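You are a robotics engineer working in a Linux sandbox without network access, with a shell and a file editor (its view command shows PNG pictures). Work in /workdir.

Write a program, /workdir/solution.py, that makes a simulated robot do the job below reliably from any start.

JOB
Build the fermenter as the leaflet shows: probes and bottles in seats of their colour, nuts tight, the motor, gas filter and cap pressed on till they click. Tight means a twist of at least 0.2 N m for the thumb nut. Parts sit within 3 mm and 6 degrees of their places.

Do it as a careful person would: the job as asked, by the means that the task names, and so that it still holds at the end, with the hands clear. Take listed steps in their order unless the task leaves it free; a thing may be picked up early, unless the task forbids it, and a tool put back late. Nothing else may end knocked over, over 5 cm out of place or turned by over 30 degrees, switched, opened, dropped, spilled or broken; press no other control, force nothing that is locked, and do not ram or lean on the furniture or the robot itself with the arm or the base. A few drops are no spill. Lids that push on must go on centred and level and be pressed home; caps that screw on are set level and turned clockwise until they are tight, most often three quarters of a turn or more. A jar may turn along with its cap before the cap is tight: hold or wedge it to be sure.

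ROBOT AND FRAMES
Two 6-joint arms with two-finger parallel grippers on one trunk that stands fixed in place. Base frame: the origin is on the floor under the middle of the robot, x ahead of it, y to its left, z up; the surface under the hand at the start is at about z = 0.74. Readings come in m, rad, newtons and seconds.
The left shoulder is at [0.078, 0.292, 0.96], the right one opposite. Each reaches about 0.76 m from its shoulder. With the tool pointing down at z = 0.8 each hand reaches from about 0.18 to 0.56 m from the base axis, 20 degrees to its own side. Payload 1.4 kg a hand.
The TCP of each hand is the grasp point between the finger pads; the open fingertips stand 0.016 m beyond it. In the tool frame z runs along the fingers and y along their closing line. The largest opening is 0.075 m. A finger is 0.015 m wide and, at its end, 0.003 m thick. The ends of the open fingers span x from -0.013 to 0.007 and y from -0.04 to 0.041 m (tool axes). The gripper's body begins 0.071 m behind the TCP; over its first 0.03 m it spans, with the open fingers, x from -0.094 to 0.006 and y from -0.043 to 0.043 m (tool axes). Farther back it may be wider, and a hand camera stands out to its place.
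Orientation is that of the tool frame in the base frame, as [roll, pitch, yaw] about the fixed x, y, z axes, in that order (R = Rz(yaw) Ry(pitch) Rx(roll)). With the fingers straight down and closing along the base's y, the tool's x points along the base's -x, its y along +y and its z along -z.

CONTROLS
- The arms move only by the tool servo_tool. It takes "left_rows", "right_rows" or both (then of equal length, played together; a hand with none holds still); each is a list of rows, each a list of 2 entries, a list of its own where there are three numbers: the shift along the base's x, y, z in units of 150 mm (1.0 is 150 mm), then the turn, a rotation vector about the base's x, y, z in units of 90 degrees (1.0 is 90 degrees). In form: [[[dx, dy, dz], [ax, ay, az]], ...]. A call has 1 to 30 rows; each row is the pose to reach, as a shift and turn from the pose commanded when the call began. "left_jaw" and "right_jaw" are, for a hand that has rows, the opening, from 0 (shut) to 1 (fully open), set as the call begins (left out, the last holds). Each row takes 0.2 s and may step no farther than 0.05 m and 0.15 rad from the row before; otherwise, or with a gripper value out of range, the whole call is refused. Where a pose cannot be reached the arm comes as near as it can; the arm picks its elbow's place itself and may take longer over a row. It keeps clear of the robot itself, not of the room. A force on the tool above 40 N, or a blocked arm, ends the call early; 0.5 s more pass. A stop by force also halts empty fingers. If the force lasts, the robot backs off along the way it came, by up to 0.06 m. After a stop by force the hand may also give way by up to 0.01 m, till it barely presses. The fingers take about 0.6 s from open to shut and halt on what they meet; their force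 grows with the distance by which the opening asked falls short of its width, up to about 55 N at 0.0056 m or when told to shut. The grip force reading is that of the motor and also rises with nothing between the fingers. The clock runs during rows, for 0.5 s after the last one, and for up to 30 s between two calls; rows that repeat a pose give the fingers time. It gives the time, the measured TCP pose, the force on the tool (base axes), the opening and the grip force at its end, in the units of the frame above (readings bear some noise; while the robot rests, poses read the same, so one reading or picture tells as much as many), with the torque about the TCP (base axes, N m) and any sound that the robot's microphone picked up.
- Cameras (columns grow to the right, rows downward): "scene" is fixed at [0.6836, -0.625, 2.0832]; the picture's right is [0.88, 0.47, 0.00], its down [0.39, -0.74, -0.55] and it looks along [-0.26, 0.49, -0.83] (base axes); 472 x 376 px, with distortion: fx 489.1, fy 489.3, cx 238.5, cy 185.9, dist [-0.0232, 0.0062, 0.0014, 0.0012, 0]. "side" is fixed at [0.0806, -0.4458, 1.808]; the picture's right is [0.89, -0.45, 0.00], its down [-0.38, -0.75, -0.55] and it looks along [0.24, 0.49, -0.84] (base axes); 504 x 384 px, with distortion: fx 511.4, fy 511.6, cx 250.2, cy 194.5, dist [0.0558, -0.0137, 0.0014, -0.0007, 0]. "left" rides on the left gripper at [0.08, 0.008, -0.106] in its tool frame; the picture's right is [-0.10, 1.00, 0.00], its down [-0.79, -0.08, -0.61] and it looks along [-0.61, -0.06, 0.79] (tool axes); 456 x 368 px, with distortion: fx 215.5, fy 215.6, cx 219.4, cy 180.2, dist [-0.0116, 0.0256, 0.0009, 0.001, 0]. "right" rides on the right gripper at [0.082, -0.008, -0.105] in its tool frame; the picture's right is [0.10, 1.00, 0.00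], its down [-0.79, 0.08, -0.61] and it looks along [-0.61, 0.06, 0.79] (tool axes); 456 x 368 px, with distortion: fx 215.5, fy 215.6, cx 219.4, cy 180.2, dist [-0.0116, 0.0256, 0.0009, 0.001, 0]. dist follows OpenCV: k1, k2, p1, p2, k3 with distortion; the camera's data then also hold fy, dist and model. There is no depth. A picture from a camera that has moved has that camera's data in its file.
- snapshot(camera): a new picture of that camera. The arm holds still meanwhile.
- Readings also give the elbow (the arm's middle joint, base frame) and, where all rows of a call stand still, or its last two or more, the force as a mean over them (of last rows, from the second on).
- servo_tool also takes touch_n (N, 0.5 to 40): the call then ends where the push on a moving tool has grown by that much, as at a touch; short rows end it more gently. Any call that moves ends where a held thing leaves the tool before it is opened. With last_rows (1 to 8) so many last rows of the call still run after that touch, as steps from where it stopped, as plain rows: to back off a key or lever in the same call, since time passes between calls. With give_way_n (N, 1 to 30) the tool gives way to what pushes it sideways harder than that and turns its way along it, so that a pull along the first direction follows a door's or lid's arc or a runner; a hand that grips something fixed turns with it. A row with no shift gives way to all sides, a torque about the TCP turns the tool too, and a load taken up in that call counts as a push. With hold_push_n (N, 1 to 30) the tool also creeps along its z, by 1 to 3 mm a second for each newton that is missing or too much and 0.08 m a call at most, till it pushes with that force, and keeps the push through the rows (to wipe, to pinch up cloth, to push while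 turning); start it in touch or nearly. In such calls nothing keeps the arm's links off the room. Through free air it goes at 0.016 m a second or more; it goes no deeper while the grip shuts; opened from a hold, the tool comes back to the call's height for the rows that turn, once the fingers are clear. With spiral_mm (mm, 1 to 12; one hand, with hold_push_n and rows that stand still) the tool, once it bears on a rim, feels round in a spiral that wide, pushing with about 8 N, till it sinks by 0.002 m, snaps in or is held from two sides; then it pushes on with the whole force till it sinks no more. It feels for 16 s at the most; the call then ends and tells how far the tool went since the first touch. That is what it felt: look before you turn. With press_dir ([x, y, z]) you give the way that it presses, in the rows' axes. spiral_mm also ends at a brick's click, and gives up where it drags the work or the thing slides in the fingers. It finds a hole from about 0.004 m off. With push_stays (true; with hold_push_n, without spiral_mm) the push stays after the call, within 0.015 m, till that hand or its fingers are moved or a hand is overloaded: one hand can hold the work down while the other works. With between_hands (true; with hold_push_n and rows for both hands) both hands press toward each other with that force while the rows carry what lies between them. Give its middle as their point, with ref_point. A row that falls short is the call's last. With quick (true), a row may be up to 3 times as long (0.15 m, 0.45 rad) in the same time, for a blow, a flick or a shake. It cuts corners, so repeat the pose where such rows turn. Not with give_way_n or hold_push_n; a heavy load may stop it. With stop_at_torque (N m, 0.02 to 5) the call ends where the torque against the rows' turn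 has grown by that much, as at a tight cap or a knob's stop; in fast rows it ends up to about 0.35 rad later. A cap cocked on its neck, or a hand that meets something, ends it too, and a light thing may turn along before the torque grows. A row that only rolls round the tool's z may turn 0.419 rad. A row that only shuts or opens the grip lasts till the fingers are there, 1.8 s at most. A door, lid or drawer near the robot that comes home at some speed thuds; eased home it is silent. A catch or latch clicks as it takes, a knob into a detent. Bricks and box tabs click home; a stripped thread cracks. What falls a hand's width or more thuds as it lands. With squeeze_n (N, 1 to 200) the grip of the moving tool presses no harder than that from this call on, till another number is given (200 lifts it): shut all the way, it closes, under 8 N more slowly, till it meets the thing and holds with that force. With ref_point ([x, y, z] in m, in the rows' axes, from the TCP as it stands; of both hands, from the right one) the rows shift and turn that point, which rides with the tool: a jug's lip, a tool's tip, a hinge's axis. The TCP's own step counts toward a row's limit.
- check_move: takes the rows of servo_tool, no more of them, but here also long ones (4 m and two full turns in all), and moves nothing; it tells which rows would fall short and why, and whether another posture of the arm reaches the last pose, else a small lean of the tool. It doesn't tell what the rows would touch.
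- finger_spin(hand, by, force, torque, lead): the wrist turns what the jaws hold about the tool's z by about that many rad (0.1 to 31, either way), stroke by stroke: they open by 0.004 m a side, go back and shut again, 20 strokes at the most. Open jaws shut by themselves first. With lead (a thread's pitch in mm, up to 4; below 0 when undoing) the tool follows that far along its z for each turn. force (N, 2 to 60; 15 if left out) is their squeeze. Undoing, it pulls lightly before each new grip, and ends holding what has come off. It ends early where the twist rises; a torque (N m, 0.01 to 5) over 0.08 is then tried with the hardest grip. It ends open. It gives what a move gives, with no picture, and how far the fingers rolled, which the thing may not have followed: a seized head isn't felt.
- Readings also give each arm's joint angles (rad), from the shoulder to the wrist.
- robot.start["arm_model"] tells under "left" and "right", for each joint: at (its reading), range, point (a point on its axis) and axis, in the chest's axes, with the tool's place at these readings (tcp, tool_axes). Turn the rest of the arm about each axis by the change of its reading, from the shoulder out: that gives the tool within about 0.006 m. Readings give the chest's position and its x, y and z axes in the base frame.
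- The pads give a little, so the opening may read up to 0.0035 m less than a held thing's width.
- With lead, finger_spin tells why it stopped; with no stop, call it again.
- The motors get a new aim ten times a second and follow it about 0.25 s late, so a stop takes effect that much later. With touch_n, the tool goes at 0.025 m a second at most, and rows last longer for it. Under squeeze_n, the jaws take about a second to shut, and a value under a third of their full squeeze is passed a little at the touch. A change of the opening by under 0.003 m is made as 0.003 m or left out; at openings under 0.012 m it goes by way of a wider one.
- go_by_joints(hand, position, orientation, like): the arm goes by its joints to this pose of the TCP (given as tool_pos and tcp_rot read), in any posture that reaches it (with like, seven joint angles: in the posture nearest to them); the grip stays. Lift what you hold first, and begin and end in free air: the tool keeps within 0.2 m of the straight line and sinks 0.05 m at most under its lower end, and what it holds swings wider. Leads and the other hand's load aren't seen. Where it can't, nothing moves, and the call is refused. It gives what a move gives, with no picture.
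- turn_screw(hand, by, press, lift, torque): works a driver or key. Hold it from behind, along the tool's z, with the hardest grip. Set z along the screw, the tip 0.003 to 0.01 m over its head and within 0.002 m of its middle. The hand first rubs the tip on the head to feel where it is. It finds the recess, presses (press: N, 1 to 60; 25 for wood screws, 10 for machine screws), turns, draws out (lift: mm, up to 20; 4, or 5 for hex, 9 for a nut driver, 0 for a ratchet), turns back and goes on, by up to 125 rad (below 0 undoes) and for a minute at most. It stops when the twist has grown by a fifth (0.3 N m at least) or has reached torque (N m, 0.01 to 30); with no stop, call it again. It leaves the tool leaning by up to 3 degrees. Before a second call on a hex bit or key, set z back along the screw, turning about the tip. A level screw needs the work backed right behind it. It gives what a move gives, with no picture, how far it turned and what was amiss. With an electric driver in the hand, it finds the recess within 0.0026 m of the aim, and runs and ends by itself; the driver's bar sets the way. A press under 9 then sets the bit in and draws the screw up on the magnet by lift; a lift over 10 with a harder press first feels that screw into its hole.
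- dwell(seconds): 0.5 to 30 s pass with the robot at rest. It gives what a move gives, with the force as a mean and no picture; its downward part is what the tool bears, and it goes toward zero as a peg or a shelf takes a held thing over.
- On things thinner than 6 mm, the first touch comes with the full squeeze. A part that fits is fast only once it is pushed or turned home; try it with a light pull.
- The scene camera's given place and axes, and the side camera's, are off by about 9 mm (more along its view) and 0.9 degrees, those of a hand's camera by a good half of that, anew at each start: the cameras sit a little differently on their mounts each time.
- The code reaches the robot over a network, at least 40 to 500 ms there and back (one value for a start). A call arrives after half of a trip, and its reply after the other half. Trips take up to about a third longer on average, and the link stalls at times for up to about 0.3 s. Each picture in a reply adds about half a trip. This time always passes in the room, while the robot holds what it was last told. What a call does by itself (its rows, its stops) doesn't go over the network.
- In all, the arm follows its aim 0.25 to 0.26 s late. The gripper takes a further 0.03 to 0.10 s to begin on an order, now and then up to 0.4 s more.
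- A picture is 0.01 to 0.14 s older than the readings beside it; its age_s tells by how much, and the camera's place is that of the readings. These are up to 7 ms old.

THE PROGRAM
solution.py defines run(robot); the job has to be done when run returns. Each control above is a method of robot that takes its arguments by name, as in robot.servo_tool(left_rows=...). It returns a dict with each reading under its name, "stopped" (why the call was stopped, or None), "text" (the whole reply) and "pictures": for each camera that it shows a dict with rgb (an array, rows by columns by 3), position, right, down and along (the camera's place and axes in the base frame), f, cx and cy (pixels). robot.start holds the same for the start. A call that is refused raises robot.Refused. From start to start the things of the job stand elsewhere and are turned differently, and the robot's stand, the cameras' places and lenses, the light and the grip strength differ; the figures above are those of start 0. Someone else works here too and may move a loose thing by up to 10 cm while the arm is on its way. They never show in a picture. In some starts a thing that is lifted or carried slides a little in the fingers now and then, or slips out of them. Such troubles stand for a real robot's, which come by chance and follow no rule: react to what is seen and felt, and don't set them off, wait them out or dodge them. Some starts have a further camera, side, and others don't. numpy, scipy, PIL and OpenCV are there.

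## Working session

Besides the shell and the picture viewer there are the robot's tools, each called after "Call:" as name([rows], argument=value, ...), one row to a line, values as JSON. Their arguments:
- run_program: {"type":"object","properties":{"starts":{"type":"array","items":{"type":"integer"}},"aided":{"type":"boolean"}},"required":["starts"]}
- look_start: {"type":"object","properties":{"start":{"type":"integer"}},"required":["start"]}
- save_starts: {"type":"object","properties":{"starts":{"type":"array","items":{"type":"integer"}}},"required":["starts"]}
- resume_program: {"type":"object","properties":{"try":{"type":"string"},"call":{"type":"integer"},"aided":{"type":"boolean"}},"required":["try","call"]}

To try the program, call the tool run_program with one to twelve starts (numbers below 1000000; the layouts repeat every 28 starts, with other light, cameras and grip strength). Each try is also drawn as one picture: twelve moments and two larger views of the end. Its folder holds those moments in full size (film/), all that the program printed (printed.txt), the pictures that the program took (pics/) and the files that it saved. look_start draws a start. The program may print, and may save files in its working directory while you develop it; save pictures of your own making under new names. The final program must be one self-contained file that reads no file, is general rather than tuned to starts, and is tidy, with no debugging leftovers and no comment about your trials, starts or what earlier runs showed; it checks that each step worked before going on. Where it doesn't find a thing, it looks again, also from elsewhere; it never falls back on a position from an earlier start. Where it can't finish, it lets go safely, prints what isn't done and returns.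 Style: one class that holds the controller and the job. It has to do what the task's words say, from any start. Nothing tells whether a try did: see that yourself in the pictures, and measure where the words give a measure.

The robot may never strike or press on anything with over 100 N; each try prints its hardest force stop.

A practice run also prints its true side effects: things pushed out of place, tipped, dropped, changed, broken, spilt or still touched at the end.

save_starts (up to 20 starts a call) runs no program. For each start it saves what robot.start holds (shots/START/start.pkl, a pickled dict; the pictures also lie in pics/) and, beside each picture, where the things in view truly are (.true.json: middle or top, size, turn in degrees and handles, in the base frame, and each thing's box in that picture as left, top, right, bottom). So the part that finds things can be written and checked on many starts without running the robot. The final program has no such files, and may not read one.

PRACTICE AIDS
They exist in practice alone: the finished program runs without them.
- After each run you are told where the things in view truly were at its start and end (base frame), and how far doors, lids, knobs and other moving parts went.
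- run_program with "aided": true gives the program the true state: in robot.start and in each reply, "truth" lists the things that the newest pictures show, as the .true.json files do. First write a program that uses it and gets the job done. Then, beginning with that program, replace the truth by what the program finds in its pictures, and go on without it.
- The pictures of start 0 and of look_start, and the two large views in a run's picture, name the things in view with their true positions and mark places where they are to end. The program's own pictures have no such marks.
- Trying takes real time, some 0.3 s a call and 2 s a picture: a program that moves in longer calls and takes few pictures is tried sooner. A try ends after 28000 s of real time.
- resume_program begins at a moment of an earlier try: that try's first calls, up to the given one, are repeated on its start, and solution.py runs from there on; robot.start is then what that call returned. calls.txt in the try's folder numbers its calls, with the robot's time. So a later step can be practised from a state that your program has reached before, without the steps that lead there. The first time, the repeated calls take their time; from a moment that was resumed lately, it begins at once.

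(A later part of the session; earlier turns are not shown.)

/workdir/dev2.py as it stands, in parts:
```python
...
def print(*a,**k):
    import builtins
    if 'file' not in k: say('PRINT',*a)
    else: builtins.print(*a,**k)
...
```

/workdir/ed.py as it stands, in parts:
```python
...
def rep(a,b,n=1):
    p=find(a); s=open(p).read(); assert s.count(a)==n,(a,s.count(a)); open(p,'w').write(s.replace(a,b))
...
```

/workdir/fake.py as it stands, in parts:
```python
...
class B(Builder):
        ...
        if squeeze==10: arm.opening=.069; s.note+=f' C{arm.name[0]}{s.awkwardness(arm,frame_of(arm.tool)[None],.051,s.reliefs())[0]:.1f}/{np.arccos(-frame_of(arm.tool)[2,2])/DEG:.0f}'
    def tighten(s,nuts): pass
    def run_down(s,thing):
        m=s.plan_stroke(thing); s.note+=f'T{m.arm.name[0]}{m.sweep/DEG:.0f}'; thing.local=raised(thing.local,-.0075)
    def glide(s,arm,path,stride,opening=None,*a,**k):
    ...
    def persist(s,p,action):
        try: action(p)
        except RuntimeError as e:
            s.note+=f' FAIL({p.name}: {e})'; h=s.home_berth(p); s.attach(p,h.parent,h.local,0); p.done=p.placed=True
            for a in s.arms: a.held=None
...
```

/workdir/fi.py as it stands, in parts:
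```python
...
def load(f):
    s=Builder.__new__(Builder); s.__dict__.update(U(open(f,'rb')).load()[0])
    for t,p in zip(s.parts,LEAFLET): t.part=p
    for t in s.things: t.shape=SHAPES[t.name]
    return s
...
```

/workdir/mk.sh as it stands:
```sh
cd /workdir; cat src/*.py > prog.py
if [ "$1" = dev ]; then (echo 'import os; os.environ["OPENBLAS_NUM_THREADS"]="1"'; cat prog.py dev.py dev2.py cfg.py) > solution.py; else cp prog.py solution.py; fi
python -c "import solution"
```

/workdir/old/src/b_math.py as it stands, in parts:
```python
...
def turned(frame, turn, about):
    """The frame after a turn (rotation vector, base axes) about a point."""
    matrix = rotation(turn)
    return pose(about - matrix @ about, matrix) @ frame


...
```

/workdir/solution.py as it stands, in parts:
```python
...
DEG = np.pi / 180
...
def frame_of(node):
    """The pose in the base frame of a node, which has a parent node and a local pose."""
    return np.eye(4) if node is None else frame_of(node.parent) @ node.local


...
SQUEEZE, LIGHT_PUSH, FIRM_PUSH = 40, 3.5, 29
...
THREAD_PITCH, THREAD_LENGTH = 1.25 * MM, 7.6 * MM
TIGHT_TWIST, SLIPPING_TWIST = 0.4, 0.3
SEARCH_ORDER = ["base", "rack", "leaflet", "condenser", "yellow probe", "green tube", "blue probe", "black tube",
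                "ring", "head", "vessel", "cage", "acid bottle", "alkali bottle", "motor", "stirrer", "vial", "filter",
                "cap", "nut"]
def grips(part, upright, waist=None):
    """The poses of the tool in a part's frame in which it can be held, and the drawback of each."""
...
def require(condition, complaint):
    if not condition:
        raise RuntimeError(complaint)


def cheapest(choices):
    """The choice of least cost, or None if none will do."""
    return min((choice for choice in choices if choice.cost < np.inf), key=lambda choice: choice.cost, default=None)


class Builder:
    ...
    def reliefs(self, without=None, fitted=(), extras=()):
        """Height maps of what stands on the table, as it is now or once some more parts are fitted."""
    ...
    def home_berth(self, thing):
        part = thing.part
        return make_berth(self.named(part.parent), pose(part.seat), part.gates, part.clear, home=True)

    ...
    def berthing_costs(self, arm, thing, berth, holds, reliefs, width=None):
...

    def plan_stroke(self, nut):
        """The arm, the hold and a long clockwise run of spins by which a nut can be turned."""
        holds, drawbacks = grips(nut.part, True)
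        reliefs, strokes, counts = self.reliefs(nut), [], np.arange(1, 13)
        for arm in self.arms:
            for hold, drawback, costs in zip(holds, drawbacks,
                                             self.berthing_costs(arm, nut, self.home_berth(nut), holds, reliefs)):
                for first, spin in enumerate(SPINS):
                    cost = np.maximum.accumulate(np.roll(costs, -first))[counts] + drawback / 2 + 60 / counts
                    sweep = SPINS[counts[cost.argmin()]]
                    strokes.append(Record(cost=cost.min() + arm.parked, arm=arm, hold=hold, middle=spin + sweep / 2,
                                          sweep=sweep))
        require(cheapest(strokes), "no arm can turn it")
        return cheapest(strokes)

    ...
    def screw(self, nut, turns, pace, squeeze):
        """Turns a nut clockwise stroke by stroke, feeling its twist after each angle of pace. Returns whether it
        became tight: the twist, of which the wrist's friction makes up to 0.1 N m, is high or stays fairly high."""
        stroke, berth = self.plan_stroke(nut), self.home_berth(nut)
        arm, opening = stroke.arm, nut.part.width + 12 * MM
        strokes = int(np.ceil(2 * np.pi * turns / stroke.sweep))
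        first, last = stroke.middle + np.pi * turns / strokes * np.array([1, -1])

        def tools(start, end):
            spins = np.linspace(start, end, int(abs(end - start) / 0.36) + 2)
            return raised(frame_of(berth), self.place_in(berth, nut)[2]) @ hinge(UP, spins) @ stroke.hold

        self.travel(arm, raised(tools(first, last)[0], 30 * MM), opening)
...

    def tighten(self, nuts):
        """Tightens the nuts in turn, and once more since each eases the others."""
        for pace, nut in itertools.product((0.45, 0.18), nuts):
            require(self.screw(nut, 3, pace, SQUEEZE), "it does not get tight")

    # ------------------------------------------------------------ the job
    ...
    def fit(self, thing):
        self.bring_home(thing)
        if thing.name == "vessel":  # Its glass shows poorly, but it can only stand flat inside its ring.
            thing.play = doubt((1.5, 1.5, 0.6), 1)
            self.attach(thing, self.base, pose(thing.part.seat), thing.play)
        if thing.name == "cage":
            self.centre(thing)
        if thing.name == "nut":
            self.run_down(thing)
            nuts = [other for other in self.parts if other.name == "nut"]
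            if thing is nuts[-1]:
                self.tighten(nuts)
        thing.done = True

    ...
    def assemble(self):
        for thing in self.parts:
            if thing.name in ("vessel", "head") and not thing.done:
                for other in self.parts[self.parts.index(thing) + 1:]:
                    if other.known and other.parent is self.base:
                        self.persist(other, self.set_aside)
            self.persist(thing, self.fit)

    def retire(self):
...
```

View /workdir/runs/050_start1033/film.png

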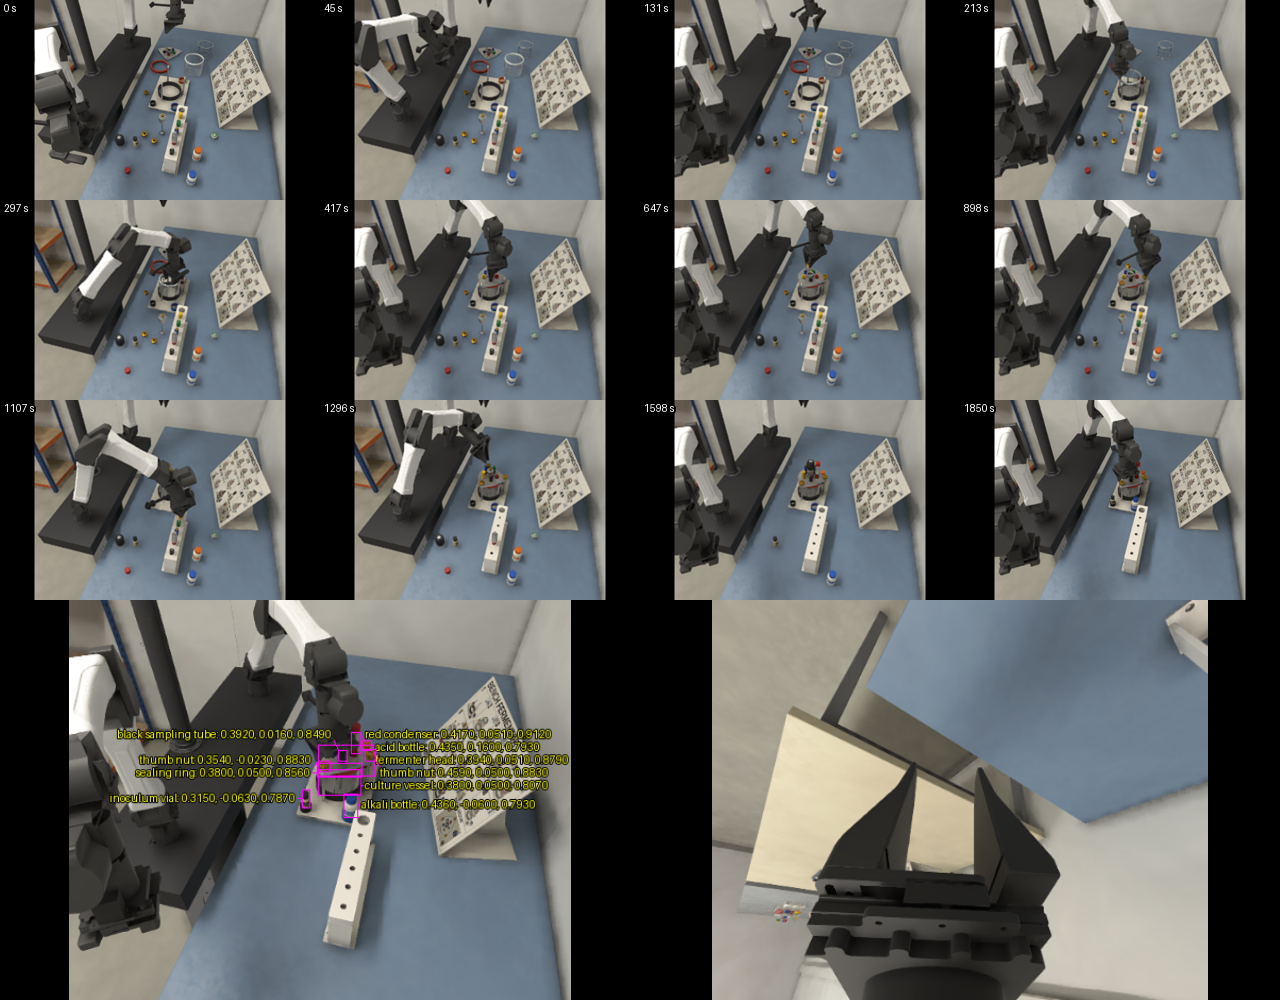

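```bash
cd /workdir && grep -n "^MARGINS\|^CELL" solution.py; sed -n 1242,1250p solution.py; sed -n 984,1002p solution.py; cat > rt2.py <<'E'
from fi import *
for d in ('runs/039_start1029','runs/039_start1032','runs/039_start1025'):
    for k in (11,12,13,14,15,18):
        s=load(f'{d}/state{k}.pkl'); nut=s.parts[4]; holds,dr=grips(nut.part,True); R=s.reliefs(nut); out=f'{d[-4:]} x{frame_of(s.base)[0,3]:.3f} before {s.parts[k].name:12s}'
        for n in (2,3):
          best=[]
          for arm in s.arms:
            C=s.berthing_costs(arm,nut,s.home_berth(nut),holds,R)
            W=np.max([np.roll(C,-j,1) for j in range(n+1)],0); i,j=np.unravel_index(W.argmin(),W.shape); best.append((W[i,j],arm.name[0],np.arccos(-holds[i][2,2])/DEG,j*15+n*7.5))
          out+=' | sweep %d: c%.1f %s t%.0f mid%.0f'%(n*15,*min(best))
        print(out,flush=True)
E
timeout 100 python rt2.py
```

```text
218:CELL, PLAN_CELL = 2 * MM, 3 * MM
222:MARGINS = np.array([0, 2, 4, 8, 16, 28]) * MM
    def reliefs(self, without=None, fitted=(), extras=()):
        """Height maps of what stands on the table, as it is now or once some more parts are fitted."""
        things = [thing for thing in self.things if (thing.known or thing in fitted) and thing is not without
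                  and all(thing is not arm.held for arm in self.arms)]
        for thing in things:
            frame = self.final_frame(thing) if thing in fitted else frame_of(thing)
            if abs((frame - thing.top_frame) * (0.1, 0.1, 0.1, 1)).max() > 0.5 * MM:
                thing.top, thing.top_frame = top_view(thing.shape, frame), frame
        return reliefs_of([thing.top for thing in things] + [top_view(*extra) for extra in extras])
    def __init__(self, robot):
        self.robot, self.troubles = robot, (RuntimeError, ValueError, robot.Refused)
        self.random = np.random.default_rng(0)
        self.nodes, self.covariance, self.views = [], np.zeros((0, 0)), []
        self.clicked, self.whim, self.snags = False, 0, []
        self.arms = [self.add_arm(name, robot.start) for name in HANDS]
        self.read(robot.start)
        for arm in self.arms:
            arm.mount = inverse(forward(arm.chain, arm.joints)) @ camera_pose(robot.start["pictures"][arm.name])
            arm.camera.local = arm.mount
        self.things = [self.add_thing(name) for name in ("robot", "base", "rack", "leaflet")]
        self.trunk, self.base, self.rack, self.leaflet = self.things
        self.trunk.known = True
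        self.attach(self.trunk, None, pose(UP * TABLE_Z), doubt((1, 1, 1), (1, 1, 2)))
        self.parts = [self.add_thing(part.name, part) for part in LEAFLET]
        self.things += self.parts

    # ------------------------------------------------------------ what is where (the Kalman filter)

1029 x0.435 before blue probe   | sweep 30: c1.1 l t20 mid330 | sweep 45: c1.2 l t20 mid322
1029 x0.435 before motor        | sweep 30: c1.1 l t20 mid330 | sweep 45: c1.2 l t20 mid322
1029 x0.435 before condenser    | sweep 30: c3.1 l t20 mid330 | sweep 45: c3.6 l t20 mid338
1029 x0.435 before cap          | sweep 30: c10.6 l t20 mid360 | sweep 45: c20.1 l t20 mid352
1029 x0.435 before filter       | sweep 30: cinf l t20 mid15 | sweep 45: cinf l t20 mid22
1029 x0.435 before vial         | sweep 30: c23.2 l t20 mid360 | sweep 45: cinf l t20 mid22
1032 x0.432 before blue probe   | sweep 30: c1.1 l t20 mid330 | sweep 45: c1.2 l t20 mid338
1032 x0.432 before motor        | sweep 30: c1.1 l t20 mid330 | sweep 45: c1.2 l t20 mid338
1032 x0.432 before condenser    | sweep 30: c3.5 r t45 mid75 | sweep 45: c3.7 l t25 mid352
1032 x0.432 before cap          | sweep 30: c20.1 l t20 mid345 | sweep 45: cinf l t20 mid22
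1032 x0.432 before filter       | sweep 30: cinf l t20 mid15 | sweep 45: cinf l t20 mid22
1032 x0.431 before vial         | sweep 30: cinf l t20 mid15 | sweep 45: cinf l t20 mid22
1025 x0.431 before blue probe   | sweep 30: c1.1 l t15 mid330 | sweep 45: c1.1 l t15 mid322
1025 x0.431 before motor        | sweep 30: c1.1 l t15 mid330 | sweep 45: c1.1 l t15 mid322
1025 x0.431 before condenser    | sweep 30: c3.1 l t20 mid330 | sweep 45: c3.1 l t15 mid292
1025 x0.431 before cap          | sweep 30: c5.6 l t15 mid360 | sweep 45: c8.1 l t15 mid352
1025 x0.431 before filter       | sweep 30: c5.6 l t15 mid360 | sweep 45: cinf l t20 mid22
1025 x0.431 before vial         | sweep 30: c5.6 l t15 mid360 | sweep 45: cinf l t20 mid22
```

```bash
cd /workdir && cat ed.py | head -30; sed -n 869,872p solution.py; sed -n 976,979p solution.py; cat > p6.py <<'E'
from ed import *
rep('''        self.things += self.parts
''','''        self.nuts = [thing for thing in self.parts if thing.name == "nut"]
        self.things += self.parts
''')
rep('''    def plan_stroke(self, nut):
        """The arm, the hold and a long clockwise run of spins by which a nut can be turned."""
''','''    def plan_stroke(self, nut, turns):
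        """The arm, the hold and the clockwise run of spins by which a nut is best given some turns, if any."""
''')
rep('''self.reliefs(nut), [], np.arange(1, 13)
''','''self.reliefs(nut), [], np.arange(2, 13)
        regrips = 20 * min(turns, 3) / counts
''')
rep('''drawback / 2 + 60 / counts''','''drawback / 2 + regrips''')
rep('''        require(cheapest(strokes), "no arm can turn it")
''','')
rep('''        stroke, berth = self.plan_stroke(nut), self.home_berth(nut)
''','''        stroke, berth = self.plan_stroke(nut, turns), self.home_berth(nut)
        require(stroke, "no arm can turn it")
''')
rep('''    def tighten(self, nuts):''','''    def tighten(self):''')
rep('''itertools.product((0.45, 0.18), nuts):
            require(self.screw(nut, 3, pace, SQUEEZE), "it does not get tight")
''','''itertools.product((0.45, 0.18), self.nuts):
            require(self.screw(nut, 3, pace, SQUEEZE), "it does not get tight")

    def retighten(self, nut):
        """Tries a nut again, since it can ease while the other parts are fitted."""
        stroke = self.plan_stroke(nut, 0.5)
        if stroke and stroke.cost < CRAMPED_STROKE:
            nut.done = any(self.screw(nut, 0.5, 0.18, SQUEEZE) for _ in range(2))
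        else:
            print("nut: there is no room to try it again")
''')
rep('''            nuts = [other for other in self.parts if other.name == "nut"]
            if thing is nuts[-1]:
                self.tighten(nuts)
''','''        if thing is self.nuts[-1]:
            self.tighten()
''')
rep('''            self.persist(thing, self.fit)
''','''            if thing.name == "condenser":  # It may leave no room for a hand at the nut beside it.
                self.persist(self.nuts[0], self.retighten)
            self.persist(thing, self.fit)
        for nut in self.nuts:
            self.persist(nut, self.retighten)
''')
rep('''TIGHT_TWIST, SLIPPING_TWIST = 0.4, 0.3
''','''TIGHT_TWIST, SLIPPING_TWIST = 0.4, 0.3
CRAMPED_STROKE = 14
''')
E
python p6.py && ./mk.sh && diff old/solution_final047.py solution.py; cat > rt.py <<'E'
from fi import *
import glob
for d in sorted(glob.glob('runs/039_*'))[:12]:
    out=d[5:]
    for k,N in ((13,[4]),(18,[4,5,6])):
        s=load(f'{d}/state{k}.pkl'); out+=f' | s{k}'
        for i in N:
            m=s.plan_stroke(s.parts[i],.5)
            out+=f' {m.arm.name[0]} c{m.cost:.1f} sw{m.sweep/DEG:.0f} mid{m.middle/DEG:.0f} t{np.arccos(-m.hold[2,2])/DEG:.0f};' if m else ' none;'
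    print(out,flush=True)
E
timeout 200 python rt.py; sed -n 80,120p fake.py
```

```text
import re,glob
def find(key):
    r=[p for p in sorted(glob.glob('/workdir/src/*.py')) if key in open(p).read()]
    assert len(r)==1,(key,r); return r[0]
def rep(a,b,n=1):
    p=find(a); s=open(p).read(); assert s.count(a)==n,(a,s.count(a)); open(p,'w').write(s.replace(a,b))
def span(name,ind):
    key=f'\n{ind}def {name}('; p=find(key); s=open(p).read(); a=s.index(key)+1
    m=re.search(r'\n\n+'+(' {0,4}' if ind else '')+r'\S',s[a:]); b=a+m.start()+1 if m else len(s)
    return p,s,a,b
def put(code,after=None):
    """replace (or insert after) functions"""
    code=code.strip('\n'); ind='    ' if code.startswith(' ') else ''
    for part in re.split(r'\n\n+(?='+ind+'def )',code):
        name=re.match(r'\s*def (\w+)',part).group(1)
        try: p,s,a,b=span(name,ind); s=s[:a]+part+'\n'+s[b:]
        except AssertionError: p,s,a,b=span(after,ind); s=s[:b]+('\n' if ind else '\n\n')+part+'\n'+s[b:]
        open(p,'w').write(s); after=name
def cut(name,ind='    '):
    p,s,a,b=span(name,ind); open(p,'w').write(s[:a].rstrip('\n')+'\n'+s[b:])
def step(name, parent, seat, gates, pinch, width, wall=0, tilts=(-20, 50), weight=0.2, lies=(), hangs=0,
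         foot=0, spare=18, release=7, clear=0, drop=0, aim=0.3, keyed=False, reversible=False, sways=False,
         rolls=False, loose=False, clicks=False, squeeze=40):
    """One step of the leaflet.
def cheapest(choices):
    """The choice of least cost, or None if none will do."""
    return min((choice for choice in choices if choice.cost < np.inf), key=lambda choice: choice.cost, default=None)

927a928
> CRAMPED_STROKE = 14
998a1000
>         self.nuts = [thing for thing in self.parts if thing.name == "nut"]
2020,2021c2022,2023
<     def plan_stroke(self, nut):
<         """The arm, the hold and a long clockwise run of spins by which a nut can be turned."""
---
>     def plan_stroke(self, nut, turns):
>         """The arm, the hold and the clockwise run of spins by which a nut is best given some turns, if any."""
2023c2025,2026
<         reliefs, strokes, counts = self.reliefs(nut), [], np.arange(1, 13)
---
>         reliefs, strokes, counts = self.reliefs(nut), [], np.arange(2, 13)
>         regrips = 20 * min(turns, 3) / counts
2028c2031
<                     cost = np.maximum.accumulate(np.roll(costs, -first))[counts] + drawback / 2 + 60 / counts
---
>                     cost = np.maximum.accumulate(np.roll(costs, -first))[counts] + drawback / 2 + regrips
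2032d2034
<         require(cheapest(strokes), "no arm can turn it")
2045c2047,2048
<         stroke, berth = self.plan_stroke(nut), self.home_berth(nut)
---
>         stroke, berth = self.plan_stroke(nut, turns), self.home_berth(nut)
>         require(stroke, "no arm can turn it")
2084c2087
<     def tighten(self, nuts):
---
>     def tighten(self):
2086c2089
<         for pace, nut in itertools.product((0.45, 0.18), nuts):
---
>         for pace, nut in itertools.product((0.45, 0.18), self.nuts):
2088a2092,2099
>     def retighten(self, nut):
>         """Tries a nut again, since it can ease while the other parts are fitted."""
>         stroke = self.plan_stroke(nut, 0.5)
>         if stroke and stroke.cost < CRAMPED_STROKE:
>             nut.done = any(self.screw(nut, 0.5, 0.18, SQUEEZE) for _ in range(2))
>         else:
>             print("nut: there is no room to try it again")
> 
2212,2214c2223,2224
<             nuts = [other for other in self.parts if other.name == "nut"]
<             if thing is nuts[-1]:
<                 self.tighten(nuts)
---
>         if thing is self.nuts[-1]:
>             self.tighten()
2233a2244,2245
>             if thing.name == "condenser":  # It may leave no room for a hand at the nut beside it.
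>                 self.persist(self.nuts[0], self.retighten)
2234a2247,2248
>         for nut in self.nuts:
>             self.persist(nut, self.retighten)
039_start1023 | s13 r c3.6 sw75 mid68 t10; | s18 r c6.2 sw60 mid360 t10; r c4.7 sw135 mid97 t5; r c3.5 sw60 mid330 t5;
039_start1025 | s13 l c5.9 sw120 mid330 t15; | s18 l c11.7 sw30 mid360 t15; l c5.9 sw75 mid338 t35; l c4.1 sw75 mid308 t5;
039_start1026 | s13 l c3.0 sw90 mid300 t5; | s18 l c6.2 sw90 mid360 t5; l c6.0 sw105 mid322 t35; l c3.7 sw135 mid278 t5;
039_start1027 | s13 r c3.3 sw75 mid68 t10; | s18 r c6.1 sw60 mid360 t10; r c4.7 sw135 mid97 t5; r c3.6 sw60 mid330 t10;
039_start1028 | s13 l c3.5 sw90 mid300 t5; | s18 l c6.5 sw90 mid360 t5; l c6.0 sw75 mid338 t35; l c4.0 sw90 mid315 t5;
039_start1029 | s13 l c7.2 sw75 mid352 t25; | s18 l c29.5 sw30 mid360 t20; l c5.8 sw90 mid330 t35; r c4.5 sw45 mid322 t5;
039_start1030 | s13 l c3.0 sw90 mid300 t5; | s18 l c6.2 sw90 mid360 t5; l c5.9 sw120 mid315 t35; r c3.8 sw60 mid330 t5;
039_start1031 | s13 l c4.7 sw60 mid300 t10; | s18 l c7.0 sw60 mid360 t10; l c5.9 sw75 mid338 t35; r c3.6 sw60 mid330 t5;
039_start1032 | s13 l c8.0 sw60 mid330 t20; | s18 none; l c5.7 sw90 mid330 t35; r c4.2 sw60 mid330 t5;
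039_start1033 | s13 l c6.0 sw120 mid330 t15; | s18 l c10.3 sw45 mid352 t10; l c5.6 sw135 mid308 t35; l c4.0 sw90 mid315 t10;
039_start1034 | s13 l c3.6 sw90 mid300 t5; | s18 l c7.0 sw60 mid360 t10; l c6.1 sw105 mid322 t35; l c4.0 sw90 mid315 t5;
039_start1035 | s13 l c4.1 sw90 mid300 t0; | s18 l c6.2 sw90 mid360 t5; l c6.0 sw120 mid315 t35; l c3.6 sw150 mid285 t5;
        else:
            R=b.reliefs()[...,-1]
            while 1:
                F=pose(B0+b.random.uniform((-.17,-.5,0),(.2,.1,0)))
                if heights_at(R,F[:3,3]+np.array([[.015,0,0],[-.015,0,0],[0,.015,0],[0,-.015,0]])).max()<.741: break
        par=b.rack if F[2,3]>.75 and F[2,2]>.9 else b.base; b.attach(p,par,inverse(frame_of(par))@F,0); p.known=True
    return b
if __name__=='__main__':
  for st in eval(sys.argv[1]):
    b=setup(st); t0=time.time()
    b.assemble()
    print(st,frame_of(b.base)[:2,3]*1e3,f'{b.robot.t:.0f}s {b.robot.n}c {b.pics}p cpu{time.time()-t0:.0f}',b.note,flush=True)
```

```bash
cd /workdir && sed -i 's/def tighten(s,nuts): pass/def tighten(s): pass/; s/m=s.plan_stroke(thing);/m=s.plan_stroke(thing,3);/; s/h+._moment.:\[0,0,0\]/h+"_moment":[0,0,.5]/' fake.py && (timeout 170 python fake.py '[4,5]' > f1.txt 2>&1 & timeout 170 python fake.py '[6,7]' > f2.txt 2>&1; wait); cat f1.txt f2.txt | cut -c1-500; awk 'length>120' solution.py | wc -l; python -m pyflakes solution.py 2>&1 | head; cp solution.py old/solution_run051.py; cp -r src old/src_run051
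```

```text
4 [380.8 100.3] 798s 330c 104p cpu28  Cr1.3/15 Cl3.1/10 Cl1.1/20 FAIL(nut: the fingers missed it) Cr1.8/30 FAIL(nut: the fingers missed it) Cl4.1/10 FAIL(nut: the fingers missed it) aciR5:8>
5 [330.8  50.3] 748s 314c 100p cpu25  Cr3.1/10 Cl1.3/15 Cr8.4/15 FAIL(nut: the fingers missed it) Cr3.6/15 FAIL(nut: the fingers missed it) Cr2.1/5 FAIL(nut: the fingers missed it)
6 [330.8  50.3] 819s 332c 104p cpu30  Cr3.1/10 Cl3.3/15 Cr1.1/15 FAIL(nut: the fingers missed it) Cl1.1/10 FAIL(nut: the fingers missed it) Cr1.3/0 FAIL(nut: the fingers missed it) filR10:12>
7 [430.8 200.3] 842s 358c 116p cpu34  Cl3.1/5 Cl1.3/15 Cl1.1/10 FAIL(nut: the fingers missed it) FISH ('black tube', 'right', 12, 23, array([50.,  0.])) !500[r None 0/44 [ 533.4 -179.1  941.2] op36] nutR45:18> Cr3.9/45 FAIL(nut: the fingers missed it) Cr1.5/25 FAIL(nut: the fingers missed it) greL55:18 blaR55:15 conR30:17>
0
python3.13: No module named pyflakes
```

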